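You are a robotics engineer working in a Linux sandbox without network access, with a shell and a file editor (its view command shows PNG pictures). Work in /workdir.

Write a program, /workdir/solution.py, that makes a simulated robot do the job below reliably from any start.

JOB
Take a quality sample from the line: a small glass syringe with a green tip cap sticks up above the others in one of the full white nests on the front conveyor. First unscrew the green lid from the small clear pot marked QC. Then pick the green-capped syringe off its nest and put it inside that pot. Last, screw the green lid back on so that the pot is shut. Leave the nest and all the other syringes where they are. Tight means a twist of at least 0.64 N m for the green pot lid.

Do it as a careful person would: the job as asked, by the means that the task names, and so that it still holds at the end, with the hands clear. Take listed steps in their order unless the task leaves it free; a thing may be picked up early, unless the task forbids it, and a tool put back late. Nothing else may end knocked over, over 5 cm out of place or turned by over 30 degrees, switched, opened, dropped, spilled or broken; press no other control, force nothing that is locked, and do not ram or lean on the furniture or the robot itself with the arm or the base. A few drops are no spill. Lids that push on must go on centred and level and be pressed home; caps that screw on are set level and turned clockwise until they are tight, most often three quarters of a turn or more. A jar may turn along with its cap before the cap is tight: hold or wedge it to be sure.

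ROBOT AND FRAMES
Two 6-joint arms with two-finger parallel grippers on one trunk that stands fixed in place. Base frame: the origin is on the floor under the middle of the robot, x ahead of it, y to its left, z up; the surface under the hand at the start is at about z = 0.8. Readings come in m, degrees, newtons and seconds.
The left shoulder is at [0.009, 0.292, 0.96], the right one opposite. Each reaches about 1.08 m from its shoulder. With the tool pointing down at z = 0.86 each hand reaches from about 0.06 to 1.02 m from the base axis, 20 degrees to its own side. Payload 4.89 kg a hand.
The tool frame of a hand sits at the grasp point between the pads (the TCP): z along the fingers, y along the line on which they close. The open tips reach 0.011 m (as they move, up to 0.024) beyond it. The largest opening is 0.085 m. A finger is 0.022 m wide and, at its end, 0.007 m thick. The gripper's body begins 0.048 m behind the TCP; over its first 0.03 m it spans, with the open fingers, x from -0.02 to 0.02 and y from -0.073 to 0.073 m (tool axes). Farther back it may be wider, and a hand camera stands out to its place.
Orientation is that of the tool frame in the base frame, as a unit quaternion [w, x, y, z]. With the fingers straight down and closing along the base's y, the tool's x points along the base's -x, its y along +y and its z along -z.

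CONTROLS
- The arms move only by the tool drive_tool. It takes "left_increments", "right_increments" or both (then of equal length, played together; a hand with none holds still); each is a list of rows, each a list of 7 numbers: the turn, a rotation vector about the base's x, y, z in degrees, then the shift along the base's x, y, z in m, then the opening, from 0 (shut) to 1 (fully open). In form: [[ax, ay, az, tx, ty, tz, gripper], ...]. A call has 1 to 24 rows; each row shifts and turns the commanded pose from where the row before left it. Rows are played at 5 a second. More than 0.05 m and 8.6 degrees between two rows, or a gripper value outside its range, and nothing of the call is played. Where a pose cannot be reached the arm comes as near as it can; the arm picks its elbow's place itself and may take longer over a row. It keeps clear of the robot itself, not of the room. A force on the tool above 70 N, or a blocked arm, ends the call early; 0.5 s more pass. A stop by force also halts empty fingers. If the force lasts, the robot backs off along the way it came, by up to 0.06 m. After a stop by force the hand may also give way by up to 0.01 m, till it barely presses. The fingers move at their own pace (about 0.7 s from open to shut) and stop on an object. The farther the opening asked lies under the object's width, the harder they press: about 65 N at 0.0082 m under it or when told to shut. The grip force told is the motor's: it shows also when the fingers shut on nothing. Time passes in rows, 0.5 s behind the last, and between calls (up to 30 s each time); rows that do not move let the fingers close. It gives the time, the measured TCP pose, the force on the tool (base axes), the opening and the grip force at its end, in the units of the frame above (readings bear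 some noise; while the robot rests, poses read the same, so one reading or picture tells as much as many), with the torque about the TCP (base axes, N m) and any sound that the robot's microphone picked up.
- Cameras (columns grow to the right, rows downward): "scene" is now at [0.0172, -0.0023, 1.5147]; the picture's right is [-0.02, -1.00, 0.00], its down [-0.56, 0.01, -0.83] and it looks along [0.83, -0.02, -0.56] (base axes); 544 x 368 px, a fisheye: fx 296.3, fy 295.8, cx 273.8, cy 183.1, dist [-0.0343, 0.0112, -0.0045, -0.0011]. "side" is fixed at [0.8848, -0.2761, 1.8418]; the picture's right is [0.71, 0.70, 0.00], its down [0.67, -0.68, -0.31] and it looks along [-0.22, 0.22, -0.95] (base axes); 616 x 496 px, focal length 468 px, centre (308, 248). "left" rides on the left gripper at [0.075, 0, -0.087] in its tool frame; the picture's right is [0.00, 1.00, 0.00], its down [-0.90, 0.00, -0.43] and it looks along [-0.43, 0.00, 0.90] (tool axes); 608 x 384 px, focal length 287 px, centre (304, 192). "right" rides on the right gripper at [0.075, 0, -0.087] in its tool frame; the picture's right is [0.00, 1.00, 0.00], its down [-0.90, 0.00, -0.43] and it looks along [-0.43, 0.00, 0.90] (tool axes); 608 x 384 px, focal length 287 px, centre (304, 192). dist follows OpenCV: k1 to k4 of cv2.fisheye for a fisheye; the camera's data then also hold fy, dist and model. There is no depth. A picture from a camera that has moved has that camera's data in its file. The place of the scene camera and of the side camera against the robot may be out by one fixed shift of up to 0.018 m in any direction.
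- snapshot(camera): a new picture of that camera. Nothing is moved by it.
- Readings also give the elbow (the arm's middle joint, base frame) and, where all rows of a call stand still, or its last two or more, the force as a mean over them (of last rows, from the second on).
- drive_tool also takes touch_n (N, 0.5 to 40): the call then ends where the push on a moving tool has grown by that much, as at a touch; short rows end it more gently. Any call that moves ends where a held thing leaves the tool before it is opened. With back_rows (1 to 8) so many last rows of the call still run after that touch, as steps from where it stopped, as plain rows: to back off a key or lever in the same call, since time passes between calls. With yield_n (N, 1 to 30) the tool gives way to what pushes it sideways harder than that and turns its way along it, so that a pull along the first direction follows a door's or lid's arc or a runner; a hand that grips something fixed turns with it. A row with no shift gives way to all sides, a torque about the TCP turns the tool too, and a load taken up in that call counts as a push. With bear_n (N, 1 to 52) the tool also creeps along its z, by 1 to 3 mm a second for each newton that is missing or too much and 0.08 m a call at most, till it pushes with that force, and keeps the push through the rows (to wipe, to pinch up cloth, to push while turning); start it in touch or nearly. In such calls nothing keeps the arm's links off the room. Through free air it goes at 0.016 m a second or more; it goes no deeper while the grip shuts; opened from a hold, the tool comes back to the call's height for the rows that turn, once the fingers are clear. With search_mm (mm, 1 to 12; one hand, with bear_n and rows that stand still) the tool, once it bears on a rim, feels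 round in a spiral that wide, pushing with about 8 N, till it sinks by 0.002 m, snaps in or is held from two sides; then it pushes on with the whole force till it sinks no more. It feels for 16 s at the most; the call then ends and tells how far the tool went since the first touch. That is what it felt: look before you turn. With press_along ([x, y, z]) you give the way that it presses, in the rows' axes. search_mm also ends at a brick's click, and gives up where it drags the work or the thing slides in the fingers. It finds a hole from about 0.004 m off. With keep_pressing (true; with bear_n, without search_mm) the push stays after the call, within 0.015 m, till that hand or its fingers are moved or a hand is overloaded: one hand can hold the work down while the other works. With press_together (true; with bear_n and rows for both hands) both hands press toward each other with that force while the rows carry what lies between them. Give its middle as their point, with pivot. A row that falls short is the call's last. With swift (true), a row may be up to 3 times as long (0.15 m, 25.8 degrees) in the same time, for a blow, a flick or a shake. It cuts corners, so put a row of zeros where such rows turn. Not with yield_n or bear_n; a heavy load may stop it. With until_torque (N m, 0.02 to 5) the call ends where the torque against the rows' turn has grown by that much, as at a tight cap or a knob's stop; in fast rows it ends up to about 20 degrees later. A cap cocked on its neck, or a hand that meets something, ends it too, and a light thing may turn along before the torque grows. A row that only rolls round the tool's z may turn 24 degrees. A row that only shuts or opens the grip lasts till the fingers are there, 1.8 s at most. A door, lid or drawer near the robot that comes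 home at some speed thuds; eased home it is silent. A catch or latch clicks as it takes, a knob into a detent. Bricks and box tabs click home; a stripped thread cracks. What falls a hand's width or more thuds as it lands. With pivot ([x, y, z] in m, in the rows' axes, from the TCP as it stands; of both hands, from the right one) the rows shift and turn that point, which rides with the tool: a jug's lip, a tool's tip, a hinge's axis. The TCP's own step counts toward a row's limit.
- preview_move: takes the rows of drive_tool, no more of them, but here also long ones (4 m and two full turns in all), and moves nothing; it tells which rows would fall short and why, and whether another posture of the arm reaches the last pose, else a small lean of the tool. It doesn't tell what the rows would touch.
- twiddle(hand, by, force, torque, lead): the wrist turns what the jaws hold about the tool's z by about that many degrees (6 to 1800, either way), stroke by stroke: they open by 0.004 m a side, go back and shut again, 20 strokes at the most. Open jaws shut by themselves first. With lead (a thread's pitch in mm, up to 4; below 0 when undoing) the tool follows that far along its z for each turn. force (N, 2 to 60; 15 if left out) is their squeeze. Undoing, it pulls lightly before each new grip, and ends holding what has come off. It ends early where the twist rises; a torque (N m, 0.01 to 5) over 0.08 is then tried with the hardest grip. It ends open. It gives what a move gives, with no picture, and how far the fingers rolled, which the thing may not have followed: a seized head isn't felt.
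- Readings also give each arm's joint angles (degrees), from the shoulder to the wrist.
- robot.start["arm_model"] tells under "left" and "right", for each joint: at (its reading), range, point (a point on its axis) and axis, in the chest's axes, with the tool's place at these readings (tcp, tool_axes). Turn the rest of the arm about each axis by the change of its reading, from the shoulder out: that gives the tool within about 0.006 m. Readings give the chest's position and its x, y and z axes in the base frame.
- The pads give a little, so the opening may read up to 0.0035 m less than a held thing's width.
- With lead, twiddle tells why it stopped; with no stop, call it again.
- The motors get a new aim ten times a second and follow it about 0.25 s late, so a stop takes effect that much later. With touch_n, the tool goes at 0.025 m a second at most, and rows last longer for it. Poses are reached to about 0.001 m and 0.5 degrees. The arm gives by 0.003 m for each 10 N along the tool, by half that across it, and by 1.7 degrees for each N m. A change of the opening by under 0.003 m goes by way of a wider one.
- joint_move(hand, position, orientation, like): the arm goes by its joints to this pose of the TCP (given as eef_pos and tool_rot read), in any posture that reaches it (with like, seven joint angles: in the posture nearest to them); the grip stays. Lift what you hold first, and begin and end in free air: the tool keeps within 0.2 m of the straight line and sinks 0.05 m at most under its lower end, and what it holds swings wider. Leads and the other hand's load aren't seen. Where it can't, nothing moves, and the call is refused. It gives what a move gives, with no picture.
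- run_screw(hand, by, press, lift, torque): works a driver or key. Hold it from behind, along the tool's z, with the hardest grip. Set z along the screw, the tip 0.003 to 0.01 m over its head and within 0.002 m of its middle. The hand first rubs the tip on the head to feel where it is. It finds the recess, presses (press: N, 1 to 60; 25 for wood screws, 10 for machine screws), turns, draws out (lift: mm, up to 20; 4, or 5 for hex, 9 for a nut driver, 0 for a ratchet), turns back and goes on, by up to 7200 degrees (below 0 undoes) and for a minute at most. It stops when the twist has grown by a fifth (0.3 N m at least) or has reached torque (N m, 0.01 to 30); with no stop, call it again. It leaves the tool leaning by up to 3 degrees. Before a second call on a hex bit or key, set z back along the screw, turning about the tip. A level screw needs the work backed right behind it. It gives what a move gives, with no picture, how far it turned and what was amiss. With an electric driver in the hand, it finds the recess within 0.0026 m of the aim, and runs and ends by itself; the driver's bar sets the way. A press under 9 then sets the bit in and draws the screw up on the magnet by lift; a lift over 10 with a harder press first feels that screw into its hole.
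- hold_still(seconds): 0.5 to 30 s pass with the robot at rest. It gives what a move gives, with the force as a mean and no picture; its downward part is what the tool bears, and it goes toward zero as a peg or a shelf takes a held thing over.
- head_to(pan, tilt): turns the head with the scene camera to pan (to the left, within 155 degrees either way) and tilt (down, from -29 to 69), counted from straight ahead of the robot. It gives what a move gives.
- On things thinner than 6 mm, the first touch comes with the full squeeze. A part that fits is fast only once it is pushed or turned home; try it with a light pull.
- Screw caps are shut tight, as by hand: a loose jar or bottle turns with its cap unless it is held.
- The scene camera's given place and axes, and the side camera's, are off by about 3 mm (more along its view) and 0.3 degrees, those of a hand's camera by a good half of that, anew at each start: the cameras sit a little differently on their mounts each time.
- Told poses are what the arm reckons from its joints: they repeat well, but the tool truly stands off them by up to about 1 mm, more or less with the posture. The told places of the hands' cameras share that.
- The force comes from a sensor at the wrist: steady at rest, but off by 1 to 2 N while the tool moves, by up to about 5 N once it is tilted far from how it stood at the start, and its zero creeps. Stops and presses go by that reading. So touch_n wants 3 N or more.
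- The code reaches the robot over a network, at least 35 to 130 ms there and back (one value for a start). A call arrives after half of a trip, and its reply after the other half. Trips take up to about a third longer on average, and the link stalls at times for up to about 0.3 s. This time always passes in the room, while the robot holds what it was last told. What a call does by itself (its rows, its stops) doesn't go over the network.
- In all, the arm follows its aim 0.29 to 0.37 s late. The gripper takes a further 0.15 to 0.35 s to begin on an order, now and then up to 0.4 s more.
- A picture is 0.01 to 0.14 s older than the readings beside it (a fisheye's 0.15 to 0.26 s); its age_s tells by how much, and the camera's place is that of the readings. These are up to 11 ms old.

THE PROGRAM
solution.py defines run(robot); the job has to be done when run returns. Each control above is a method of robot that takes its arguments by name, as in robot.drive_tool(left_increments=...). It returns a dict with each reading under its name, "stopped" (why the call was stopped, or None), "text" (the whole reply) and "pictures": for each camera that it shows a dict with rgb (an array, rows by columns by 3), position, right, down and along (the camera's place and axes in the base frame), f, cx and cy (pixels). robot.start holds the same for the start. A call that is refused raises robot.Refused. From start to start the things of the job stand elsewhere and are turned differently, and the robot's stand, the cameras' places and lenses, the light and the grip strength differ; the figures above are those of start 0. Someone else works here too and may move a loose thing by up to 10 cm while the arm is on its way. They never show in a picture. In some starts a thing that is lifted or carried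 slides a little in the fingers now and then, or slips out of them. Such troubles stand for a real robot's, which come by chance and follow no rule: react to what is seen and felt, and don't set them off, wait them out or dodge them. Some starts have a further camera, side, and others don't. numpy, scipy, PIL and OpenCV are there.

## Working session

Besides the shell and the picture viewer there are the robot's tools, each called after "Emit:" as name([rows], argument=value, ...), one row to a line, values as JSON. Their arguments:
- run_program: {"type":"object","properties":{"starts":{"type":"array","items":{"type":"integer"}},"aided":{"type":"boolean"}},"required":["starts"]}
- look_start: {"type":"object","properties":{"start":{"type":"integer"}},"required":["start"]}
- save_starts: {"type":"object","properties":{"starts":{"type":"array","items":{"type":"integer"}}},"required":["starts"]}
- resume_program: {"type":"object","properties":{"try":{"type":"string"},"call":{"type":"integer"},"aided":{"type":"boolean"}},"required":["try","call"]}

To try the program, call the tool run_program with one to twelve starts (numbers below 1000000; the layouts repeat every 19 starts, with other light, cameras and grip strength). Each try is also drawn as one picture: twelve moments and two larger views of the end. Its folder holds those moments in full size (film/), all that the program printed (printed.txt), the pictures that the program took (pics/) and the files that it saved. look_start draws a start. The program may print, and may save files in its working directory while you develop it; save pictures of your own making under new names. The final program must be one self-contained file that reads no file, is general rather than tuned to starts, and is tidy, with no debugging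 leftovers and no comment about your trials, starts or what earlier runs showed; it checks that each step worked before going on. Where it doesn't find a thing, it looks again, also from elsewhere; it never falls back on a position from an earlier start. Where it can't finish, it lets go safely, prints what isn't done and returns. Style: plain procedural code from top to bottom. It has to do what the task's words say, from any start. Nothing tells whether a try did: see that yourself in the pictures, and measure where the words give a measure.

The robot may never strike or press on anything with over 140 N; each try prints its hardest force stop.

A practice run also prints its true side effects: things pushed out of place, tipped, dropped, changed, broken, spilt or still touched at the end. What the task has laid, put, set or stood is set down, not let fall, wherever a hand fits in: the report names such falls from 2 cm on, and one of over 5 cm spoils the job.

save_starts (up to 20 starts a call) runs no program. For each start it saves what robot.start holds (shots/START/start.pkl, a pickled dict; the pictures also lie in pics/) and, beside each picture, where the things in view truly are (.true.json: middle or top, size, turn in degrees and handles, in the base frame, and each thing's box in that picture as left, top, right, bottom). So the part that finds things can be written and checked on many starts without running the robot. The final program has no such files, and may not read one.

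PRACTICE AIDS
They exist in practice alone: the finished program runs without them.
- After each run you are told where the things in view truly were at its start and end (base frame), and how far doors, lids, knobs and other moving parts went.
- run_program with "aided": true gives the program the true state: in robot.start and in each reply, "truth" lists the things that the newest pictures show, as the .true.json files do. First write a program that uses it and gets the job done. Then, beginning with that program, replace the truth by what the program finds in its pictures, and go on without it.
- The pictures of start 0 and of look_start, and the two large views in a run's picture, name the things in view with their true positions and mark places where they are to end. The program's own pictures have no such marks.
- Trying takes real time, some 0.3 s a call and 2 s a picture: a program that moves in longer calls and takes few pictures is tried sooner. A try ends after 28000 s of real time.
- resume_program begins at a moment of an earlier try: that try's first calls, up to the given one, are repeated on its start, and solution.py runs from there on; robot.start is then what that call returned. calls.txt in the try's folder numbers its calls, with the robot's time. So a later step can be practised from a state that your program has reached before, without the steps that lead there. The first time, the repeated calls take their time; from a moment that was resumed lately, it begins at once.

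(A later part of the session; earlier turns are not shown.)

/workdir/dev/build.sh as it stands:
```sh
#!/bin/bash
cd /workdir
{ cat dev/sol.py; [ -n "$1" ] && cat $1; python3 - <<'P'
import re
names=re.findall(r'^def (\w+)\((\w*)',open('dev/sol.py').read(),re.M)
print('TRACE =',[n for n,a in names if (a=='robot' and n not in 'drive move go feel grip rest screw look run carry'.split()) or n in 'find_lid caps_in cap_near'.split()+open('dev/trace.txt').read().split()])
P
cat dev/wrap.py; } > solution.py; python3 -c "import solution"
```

```bash
cd /workdir && dev/build.sh && cat runs/009_start1/log.txt | cut -c1-220
```

```text
1 t1.9 drive r [0.5496, -0.3297, 1.1402] y-0.1 l-0.0 F[-0.3, 0.1, 0.3] Tz0.01 w0.0853 g0.0 
>>> hold_pot []
>>> find_pot []
2 t3.1 head_ r [0.5496, -0.3297, 1.1401] y-0.1 l-0.0 F[-0.1, -0.4, -0.1] Tz0.01 w0.0853 g0.2 
3 snap scene
      TRUE quality sample pot ([0.54, 0.103, 0.841], -90.0, 0)
      TRUE green capped syringe ([0.876, -0.085, 0.948], -90.0, 0)
      TRUE green pot lid ([0.54, 0.103, 0.879], -90.0, 0)
      TRUE steel tray ([0.672, 0.173, 0.809], -88.0, 0)
   <<< find_lid = [0.5356, 0.1055, 0.8877]
   <<< find_pot = [0.5356, 0.1055, 0.8865]
4 t6.3 joint l [0.4229, 0.2329, 1.0166] y131.4 l-70.1 F[2.7, -0.6, -3.5] Tz-0.22 w0.0853 g0.0 
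5 t8.0 drive l [0.4362, 0.2181, 0.9263] y131.3 l-70.1 F[3.0, 0.1, -3.0] Tz-0.34 w0.0853 g0.1 
6 snap left
      TRUE reject pot ([0.665, -0.027, 0.841], -90.0, 0)
   <<< find_lid = [0.5443, 0.1011, 0.883]
7 t9.9 drive l [0.4784, 0.176, 0.8429] y131.4 l-70.0 F[2.7, -0.3, -3.3] Tz-0.27 w0.0853 g0.1 
8 snap left
   <<< find_lid = [0.543, 0.1024, 0.8844]
9 t11.0 drive l [0.5031, 0.1466, 0.8372] y131.4 l-70.0 F[2.3, -0.1, -3.9] Tz-0.24 w0.0853 g0.0 
10 snap left
   <<< find_lid = [0.5425, 0.1029, 0.8843]
11 t12.4 drive l [0.5383, 0.1082, 0.8377] y131.5 l-69.9 F[2.5, -0.3, -3.4] Tz-0.25 w0.0853 g0.1 
12 snap left
   <<< find_lid = [0.5421, 0.1028, 0.884]
13 t14.4 drive l [0.5382, 0.1084, 0.838] y131.3 l-70.0 F[2.4, -0.2, -3.6] Tz-0.25 w0.0583 g67.9 
14 snap left
      TRUE quality sample pot ([0.542, 0.104, 0.841], -90.0, 0)
      TRUE green pot lid ([0.542, 0.104, 0.879], -90.0, 0)
   <<< find_lid = [0.5439, 0.1037, 0.8841]
   <<< hold_pot = {'top': [0.5439, 0.1037, 0.8841], 'yaw': 131.5227, 'shut': [0.5439, 0.1037, 0.8841]}
>>> free_spot [{'top': [0.5439, 0.1037, 0.8841], 'yaw': 131.5227, 'shut': [0.5439, 0.1037, 0.8841]}]
15 t17.8 drive r [0.554, -0.0961, 1.0975] y90.0 l-0.2 F[-0.3, -0.8, 0.3] Tz0.01 w0.0853 g0.1 
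16 snap right
      TRUE quality sample pot ([0.542, 0.104, 0.842], -90.0, 0)
   <<< free_spot = [0.5539, -0.0663, 0.7976]
>>> gauge_pot [{'top': [0.5439, 0.1037, 0.8841], 'yaw': 131.5227, 'shut': [0.5439, 0.1037, 0.8841]}]
17 t19.7 drive r [0.5429, 0.1045, 1.0436] y131.6 l0.0 F[0.1, -0.7, 0.0] Tz0.01 w0.0853 g0.1 
18 t21.2 drive r [0.5448, 0.1037, 0.9236] y131.6 l0.2 F[0.0, -0.1, 0.4] Tz0.03 w0.0853 g0.1 
19 snap right
      TRUE quality sample pot ([0.542, 0.104, 0.841], -90.0, 0)
   <<< find_lid = [0.5416, 0.103, 0.8852]
20 t23.5 drive r [0.5448, 0.1036, 0.9238] y131.6 l0.2 F[0.1, -0.4, 0.6] Tz0.01 w0.0155 g0.1 
21 t27.5 drive r [0.5435, 0.1029, 0.9108] y131.6 l0.1 F[0.3, -0.1, 1.3] Tz0.01 w0.0152 g0.1 ['stopped in row 17 (right hand): the force on the tool changed by as much as was asked; the commanded pose now ']
22 t28.4 drive r [0.5414, 0.1028, 0.9163] y131.6 l0.1 F[0.0, -1.1, -0.5] Tz-0.01 w0.0155 g0.2 
23 t30.2 drive r [0.5414, 0.1029, 0.9168] y131.6 l0.2 F[-0.1, -0.3, -0.1] Tz0.01 w0.0663 g0.1 
24 t32.3 drive r [0.5412, 0.103, 0.8938] y176.4 l0.3 F[0.1, -0.3, 0.2] Tz0.01 w0.0663 g0.1 
>>> grip_lid_centred []
25 t33.4 hold_ r [0.5413, 0.103, 0.894] y176.4 l0.3 F[-0.2, -0.2, 0.4] Tz0.02 w0.0663 g0.1 
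26 t35.3 drive r [0.5413, 0.1034, 0.8944] y176.4 l0.3 F[0.5, 0.4, 0.3] Tz0.02 w0.0508 g68.2 
27 t36.4 hold_ r [0.5413, 0.1034, 0.8944] y176.4 l0.3 F[0.4, 0.4, -0.1] Tz0.01 w0.0508 g68.4 
   <<< grip_lid_centred = [-0.0619, -0.9981, -0.0018]
28 t38.1 drive r [0.5413, 0.1034, 0.8944] y176.4 l0.3 F[0.1, -0.1, 0.0] Tz0.02 w0.0663 g0.1 
29 t41.3 drive r [0.5412, 0.1035, 0.8946] y86.4 l0.3 F[-0.1, -0.5, -0.3] Tz0.0 w0.0663 g0.0 
>>> grip_lid_centred []
30 t42.5 hold_ r [0.5412, 0.1035, 0.8945] y86.5 l0.3 F[-0.2, -0.6, 0.0] Tz0.0 w0.0663 g0.0 
31 t45.0 drive r [0.5416, 0.1035, 0.8948] y86.5 l0.3 F[0.5, -0.5, 2.8] Tz-0.01 w0.0505 g68.1 
32 t46.1 hold_ r [0.5417, 0.1035, 0.8948] y86.5 l0.3 F[0.4, -0.6, 2.6] Tz0.0 w0.0505 g68.5 
   <<< grip_lid_centred = [-0.9981, 0.0608, 0.0002]
33 t47.7 drive r [0.5418, 0.1036, 0.894] y86.5 l0.3 F[-0.3, -0.5, 0.1] Tz0.01 w0.066 g0.0 
   <<< gauge_pot = None shift [-0.0002 -0.0003 -0.0013]
>>> unscrew [{'top': [0.5417, 0.1034, 0.8865], 'yaw': 131.5227, 'shut': [0.5439, 0.1037, 0.8841], 'bench': 0.8}]
34 t48.6 drive r [0.5418, 0.1026, 0.8949] y86.5 l0.3 F[-0.4, -0.1, 0.2] Tz0.01 w0.066 g0.1 
35 t50.5 drive r [0.5418, 0.1026, 0.8951] y86.5 l0.2 F[-0.3, -0.4, 2.7] Tz-0.01 w0.0505 g67.3 
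36 t55.7 drive r [0.5421, 0.1034, 0.896] y176.4 l0.0 F[2.7, 0.1, 5.1] Tz0.01 w0.0505 g67.8 
37 t58.2 drive r [0.5426, 0.1035, 0.8961] y176.4 l0.0 F[-0.1, -0.3, 0.3] Tz0.0 w0.066 g0.1 
38 t61.5 drive r [0.5404, 0.1034, 0.8945] y86.5 l-0.0 F[0.4, 0.1, 0.1] Tz0.01 w0.066 g0.1 
39 t63.5 drive r [0.541, 0.1031, 0.8951] y86.5 l0.1 F[3.3, -0.4, 1.9] Tz0.02 w0.0508 g68.3 
40 t66.6 drive r [0.5416, 0.1036, 0.8961] y176.2 l-0.2 F[3.6, 0.4, 0.2] Tz-0.07 w0.0508 g68.9 
41 t68.5 drive r [0.5402, 0.1029, 0.8958] y176.4 l-0.0 F[-0.4, -0.1, 0.1] Tz-0.01 w0.0663 g0.1 
42 t71.7 drive r [0.541, 0.1034, 0.8957] y86.8 l0.1 F[-0.3, -0.2, -0.3] Tz0.01 w0.0663 g0.0 
43 t73.6 drive r [0.5417, 0.1031, 0.8964] y86.6 l0.1 F[0.6, 0.1, 0.2] Tz0.01 w0.0505 g68.1 
44 t76.6 drive r [0.5415, 0.1037, 0.8973] y176.6 l-0.2 F[2.7, 0.1, 0.2] Tz-0.05 w0.0505 g68.0 
45 t81.5 drive r [0.5413, 0.1031, 0.9178] y176.6 l-0.3 F[-0.4, -0.2, -0.1] Tz-0.01 w0.0505 g68.0 
   <<< unscrew = None
>>> set_lid_down [[0.5539, -0.0663, 0.8]]
46 t84.7 drive r [0.5545, -0.0662, 0.9182] y90.0 l-0.2 F[-0.5, -0.2, 0.2] Tz-0.01 w0.0505 g68.3 
47 t86.4 drive r [0.554, -0.0663, 0.8348] y90.0 l-0.2 F[-0.4, 0.1, 0.5] Tz0.03 w0.0505 g67.4 
48 t89.9 drive r [0.5536, -0.0663, 0.8229] y90.0 l-0.3 F[-0.3, -0.1, 1.0] Tz0.01 w0.0505 g68.3 ['stopped in row 15 (right hand): the force on the tool changed by as much as was asked; the commanded pose now ']
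49 t91.6 drive r [0.5536, -0.0663, 0.8229] y90.0 l-0.3 F[-0.2, 0.0, 0.3] Tz0.01 w0.066 g0.1 
50 t93.4 drive r [0.5543, -0.0661, 1.0005] y90.0 l-0.2 F[-0.4, -0.4, -0.5] Tz-0.01 w0.066 g0.0 
   <<< set_lid_down = None
51 snap left
      TRUE quality sample pot ([0.542, 0.104, 0.842], -90.0, 0)
      TRUE green pot lid ([0.554, -0.066, 0.807], 93.0, 0)
>>> pick_syringe []
>>> find_syringe []
52 t95.3 drive r [0.5541, -0.066, 0.9999] y90.0 l-0.3 F[-0.6, -0.4, -0.4] Tz0.01 w0.0849 g0.2 
53 t98.2 drive r [0.7605, -0.2007, 1.1195] y20.0 l20.1 F[0.0, 0.1, -0.5] Tz-0.03 w0.0849 g0.0 
54 snap right
55 t99.9 drive r [0.759, -0.0393, 1.1204] y10.0 l20.2 F[-0.5, -1.1, -0.6] Tz0.02 w0.0849 g0.1 
56 snap right
   <<< caps_in = [[0.8775, -0.0854, 0.9276]]
   <<< find_syringe = [0.8775, -0.0854, 0.9276]
57 t101.6 drive r [0.86, -0.144, 1.0402] y17.5 l30.0 F[-0.1, -0.3, 0.1] Tz-0.01 w0.0849 g0.3 
58 snap right
59 t102.9 drive r [0.8287, -0.048, 1.0397] y17.0 l29.7 F[0.9, -1.0, -0.2] Tz0.04 w0.0849 g0.0 
60 snap right
   <<< caps_in = [[0.8769, -0.0857, 0.928]]
61 t104.5 drive r [0.8532, -0.0927, 1.0237] y17.0 l29.6 F[0.3, -0.4, -0.3] Tz0.02 w0.0403 g0.1 
62 snap right
   <<< cap_near = [0.8768, -0.0859, 0.9279]
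63 t105.8 drive r [0.8711, -0.0876, 0.9903] y17.0 l29.7 F[0.2, -1.2, -0.3] Tz0.09 w0.0403 g0.1 
64 snap right
   <<< cap_near = [0.877, -0.0859, 0.9281]
65 t107.9 drive r [0.8709, -0.0877, 0.9905] y17.0 l29.7 F[0.2, -1.2, -0.2] Tz0.08 w0.0164 g69.8 
66 t109.2 drive r [0.8709, -0.0878, 1.0151] y17.0 l29.7 F[0.3, -0.8, -1.1] Tz0.03 w0.0164 g70.1 
   <<< pick_syringe = 30
>>> put_in_pot [{'top': [0.5417, 0.1034, 0.8865], 'yaw': 131.5227, 'shut': [0.5439, 0.1037, 0.8841], 'bench': 0.8}, 30]
67 t113.2 drive r [0.5325, 0.1127, 1.0154] y131.6 l15.3 F[0.5, -1.1, -0.2] Tz-0.03 w0.0164 g69.5 
68 snap right
      TRUE green capped syringe ([0.535, 0.109, 0.973], 25.0, 14)
69 t115.0 drive r [0.533, 0.1134, 0.9505] y131.5 l15.0 F[-0.6, -0.2, 0.4] Tz-0.03 w0.0164 g69.4 
70 t116.6 drive r [0.5453, 0.0996, 0.9182] y131.5 l15.0 F[-0.4, -0.7, 0.7] Tz-0.04 w0.0164 g69.6 
71 t121.2 drive r [0.5452, 0.0998, 0.9023] y131.5 l15.0 F[-0.3, -0.7, 1.4] Tz-0.03 w0.0164 g69.6 ['stopped in row 20 (right hand): the force on the tool changed by as much as was asked; the commanded pose now ']
72 t122.0 drive r [0.5455, 0.0999, 0.9036] y131.5 l15.0 F[-0.8, -0.7, 0.5] Tz-0.02 w0.0164 g69.8 
73 t123.5 drive r [0.5455, 0.1, 0.9035] y131.5 l15.0 F[-1.0, 0.0, 0.5] Tz-0.01 w0.0236 g0.0 
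74 t125.0 drive r [0.5414, 0.1023, 1.0232] y131.4 l0.2 F[-0.5, -0.3, 0.1] Tz0.01 w0.0236 g0.0 
75 snap left
      TRUE green capped syringe ([0.541, 0.105, 0.835], 32.0, 25)
   <<< put_in_pot = None
>>> pick_lid [{'top': [0.5417, 0.1034, 0.8865], 'yaw': 131.5227, 'shut': [0.5439, 0.1037, 0.8841], 'bench': 0.8}, [0.5539, -0.0663, 0.8]]
76 t126.9 drive r [0.5541, -0.0661, 1.0153] y90.0 l0.5 F[-0.6, 0.2, 0.2] Tz-0.01 w0.0853 g0.0 
77 snap right
      TRUE green capped syringe ([0.542, 0.105, 0.835], 32.0, 25)
   <<< find_lid = [0.5537, -0.0661, 0.8125]
78 t128.6 drive r [0.5532, -0.0659, 0.8552] y90.2 l0.3 F[-0.5, -0.5, 0.9] Tz-0.01 w0.0853 g0.1 
79 snap right
   <<< find_lid = [0.5538, -0.0653, 0.8132]
80 t130.2 drive r [0.5537, -0.0658, 0.8459] y90.2 l0.3 F[-0.4, -0.3, 0.7] Tz-0.02 w0.0663 g0.1 
81 t131.4 drive r [0.554, -0.0646, 0.8225] y90.2 l0.3 F[-0.3, -0.4, 0.8] Tz0.01 w0.0663 g0.0 
82 t133.3 drive r [0.554, -0.0647, 0.8224] y90.2 l0.3 F[-0.4, -0.2, 0.7] Tz0.02 w0.0505 g69.3 
83 snap right
      TRUE green pot lid ([0.554, -0.066, 0.808], 93.0, 0)
   <<< pick_lid = None
>>> seat_lid [{'top': [0.5417, 0.1034, 0.8865], 'yaw': 131.5227, 'shut': [0.5439, 0.1037, 0.8841], 'bench': 0.8}]
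84 t135.0 drive r [0.5538, -0.0648, 0.9213] y90.2 l0.3 F[-0.1, -0.1, -0.1] Tz0.0 w0.0505 g68.5 
85 t138.2 drive r [0.5423, 0.1031, 0.9197] y176.3 l0.2 F[-0.1, -0.7, 0.1] Tz0.01 w0.0505 g69.0 
86 snap right
      TRUE green capped syringe ([0.542, 0.105, 0.835], 32.0, 26)
      TRUE green pot lid ([0.543, 0.103, 0.905], 179.0, 1)
87 t142.3 drive r [0.5427, 0.1032, 0.9053] y176.3 l0.3 F[0.1, -0.7, 1.6] Tz0.01 w0.0505 g69.3 ['stopped in row 17 (right hand): the force on the tool changed by as much as was asked; the commanded pose now ']
88 t144.0 drive r [0.5427, 0.1032, 0.9054] y176.3 l0.3 F[-0.2, -0.6, 0.8] Tz0.02 w0.066 g0.2 
89 snap left
      TRUE green pot lid ([0.542, 0.104, 0.882], -179.0, 0)
   <<< seat_lid = None
>>> screw_shut [{'top': [0.5417, 0.1034, 0.8865], 'yaw': 131.5227, 'shut': [0.5439, 0.1037, 0.8841], 'bench': 0.8}]
90 t144.9 drive r [0.5412, 0.103, 0.897] y176.8 l0.3 F[-0.4, -0.3, 1.1] Tz0.01 w0.066 g0.1 
91 t146.0 hold_ r [0.5413, 0.1031, 0.8972] y176.8 l0.2 F[-0.1, -0.7, 0.5] Tz0.02 w0.066 g0.0 
92 t147.9 drive r [0.5413, 0.1034, 0.8975] y176.8 l0.2 F[0.1, 0.2, 0.7] Tz0.0 w0.0505 g68.0 
93 t153.1 drive r [0.5416, 0.1035, 0.8968] y86.7 l0.4 F[1.6, 1.7, 0.7] Tz0.05 w0.0505 g68.2 
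94 t154.8 drive r [0.5416, 0.1026, 0.8979] y86.6 l0.4 F[0.0, -0.2, 0.4] Tz0.01 w0.066 g0.0 
95 t158.1 drive r [0.5412, 0.1045, 0.8962] y176.7 l-0.0 F[-0.1, -0.4, 0.7] Tz-0.01 w0.066 g0.1 
96 t159.2 hold_ r [0.5412, 0.1045, 0.8962] y176.6 l-0.0 F[-0.5, -0.6, 0.7] Tz-0.01 w0.066 g0.1 
97 t161.2 drive r [0.5413, 0.1037, 0.8967] y176.6 l0.1 F[0.0, -0.5, 0.3] Tz0.0 w0.0508 g68.5 
98 t166.5 drive r [0.5418, 0.1043, 0.8955] y86.8 l0.2 F[1.0, -0.3, 0.7] Tz0.06 w0.0508 g68.1 
99 t168.2 drive r [0.5418, 0.1042, 0.8965] y86.8 l0.1 F[-0.1, -0.2, 0.3] Tz0.01 w0.0663 g0.0 
100 t171.4 drive r [0.5411, 0.1031, 0.8948] y176.4 l0.1 F[0.1, -0.1, -0.1] Tz0.0 w0.0663 g0.1 
101 t172.6 hold_ r [0.5411, 0.1031, 0.8948] y176.3 l0.1 F[-0.2, -0.3, 0.2] Tz0.0 w0.0663 g0.1 
102 t174.4 drive r [0.5412, 0.1035, 0.8951] y176.3 l0.1 F[0.2, 0.3, 0.4] Tz-0.01 w0.0505 g67.7 
103 t178.8 drive r [0.5416, 0.1033, 0.8945] y106.3 l0.4 F[0.5, 1.0, 0.5] Tz-0.51 w0.0505 g67.4 ['stopped in row 20 (right hand): the torque grew by the amount asked; the commanded pose is now the measured on']
104 t180.0 hold_ r [0.5415, 0.1033, 0.8944] y106.5 l0.4 F[0.1, 0.4, 0.6] Tz-0.48 w0.0505 g67.8 
105 t181.0 drive r [0.5413, 0.1032, 0.8944] y105.2 l0.3 F[-0.3, -0.6, 0.4] Tz0.09 w0.0505 g67.8 
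106 t182.2 hold_ r [0.5414, 0.1032, 0.8944] y105.2 l0.4 F[-0.3, -0.7, 0.2] Tz0.14 w0.0505 g67.5 
107 t183.2 drive r [0.5412, 0.1031, 0.8944] y103.6 l0.4 F[0.1, -0.8, 0.3] Tz0.5 w0.0505 g67.9 
108 t184.4 hold_ r [0.5412, 0.1031, 0.8944] y103.5 l0.4 F[0.2, -1.1, 0.3] Tz0.5 w0.0505 g67.6 
109 t185.4 drive r [0.5411, 0.103, 0.8944] y100.9 l0.3 F[0.2, -0.8, 0.3] Tz0.63 w0.0505 g67.6 
110 t186.6 hold_ r [0.5412, 0.1031, 0.8944] y101.0 l0.3 F[0.4, -0.7, 0.3] Tz0.62 w0.0505 g67.6 
111 t187.6 drive r [0.5411, 0.103, 0.8944] y98.8 l0.3 F[0.5, -1.2, 0.5] Tz0.74 w0.0505 g67.8 
112 t188.8 hold_ r [0.5411, 0.103, 0.8944] y98.8 l0.3 F[0.2, -1.4, 0.4] Tz0.74 w0.0505 g67.5 
113 t189.8 drive r [0.5411, 0.103, 0.8944] y96.5 l0.3 F[0.7, -0.8, 0.8] Tz0.81 w0.0505 g68.1 
114 t191.0 hold_ r [0.5411, 0.103, 0.8944] y96.5 l0.3 F[0.6, -0.9, 0.5] Tz0.8 w0.0505 g67.8 
115 t192.0 drive r [0.5411, 0.103, 0.8944] y94.0 l0.3 F[0.5, -0.8, 0.6] Tz0.91 w0.0505 g68.1 
116 t193.2 hold_ r [0.5411, 0.103, 0.8944] y94.0 l0.3 F[0.0, -0.9, 0.6] Tz0.91 w0.0505 g67.8 
117 t194.2 drive r [0.5411, 0.103, 0.8944] y91.8 l0.3 F[0.5, -1.1, 0.2] Tz1.06 w0.0505 g67.6 
118 t195.4 hold_ r [0.5411, 0.103, 0.8944] y91.8 l0.3 F[0.4, -0.7, 0.1] Tz1.05 w0.0505 g67.7 
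119 t197.0 drive r [0.5411, 0.103, 0.8944] y89.8 l0.3 F[0.0, -0.5, 0.1] Tz0.0 w0.066 g0.1 
   <<< screw_shut = None
120 t198.7 drive r [0.5415, 0.1033, 1.066] y91.8 l0.3 F[-0.2, -0.4, 0.3] Tz-0.02 w0.066 g0.0 
121 snap left
      TRUE quality sample pot ([0.541, 0.103, 0.842], -91.0, 0)
      TRUE green capped syringe ([0.541, 0.104, 0.835], 32.0, 26)
      TRUE green pot lid ([0.541, 0.103, 0.879], -82.0, 0)
   <<< find_lid = [0.5431, 0.1026, 0.8845]
122 t200.7 drive l [0.5376, 0.1077, 0.838] y130.7 l-69.9 F[2.8, -0.5, -4.0] Tz-0.27 w0.0853 g0.1 
123 t201.9 drive l [0.4715, 0.1827, 0.8584] y131.8 l-69.9 F[2.9, -0.7, -3.7] Tz-0.25 w0.0853 g0.0 
124 snap left
      TRUE quality sample pot ([0.541, 0.103, 0.841], -92.0, 0)
```

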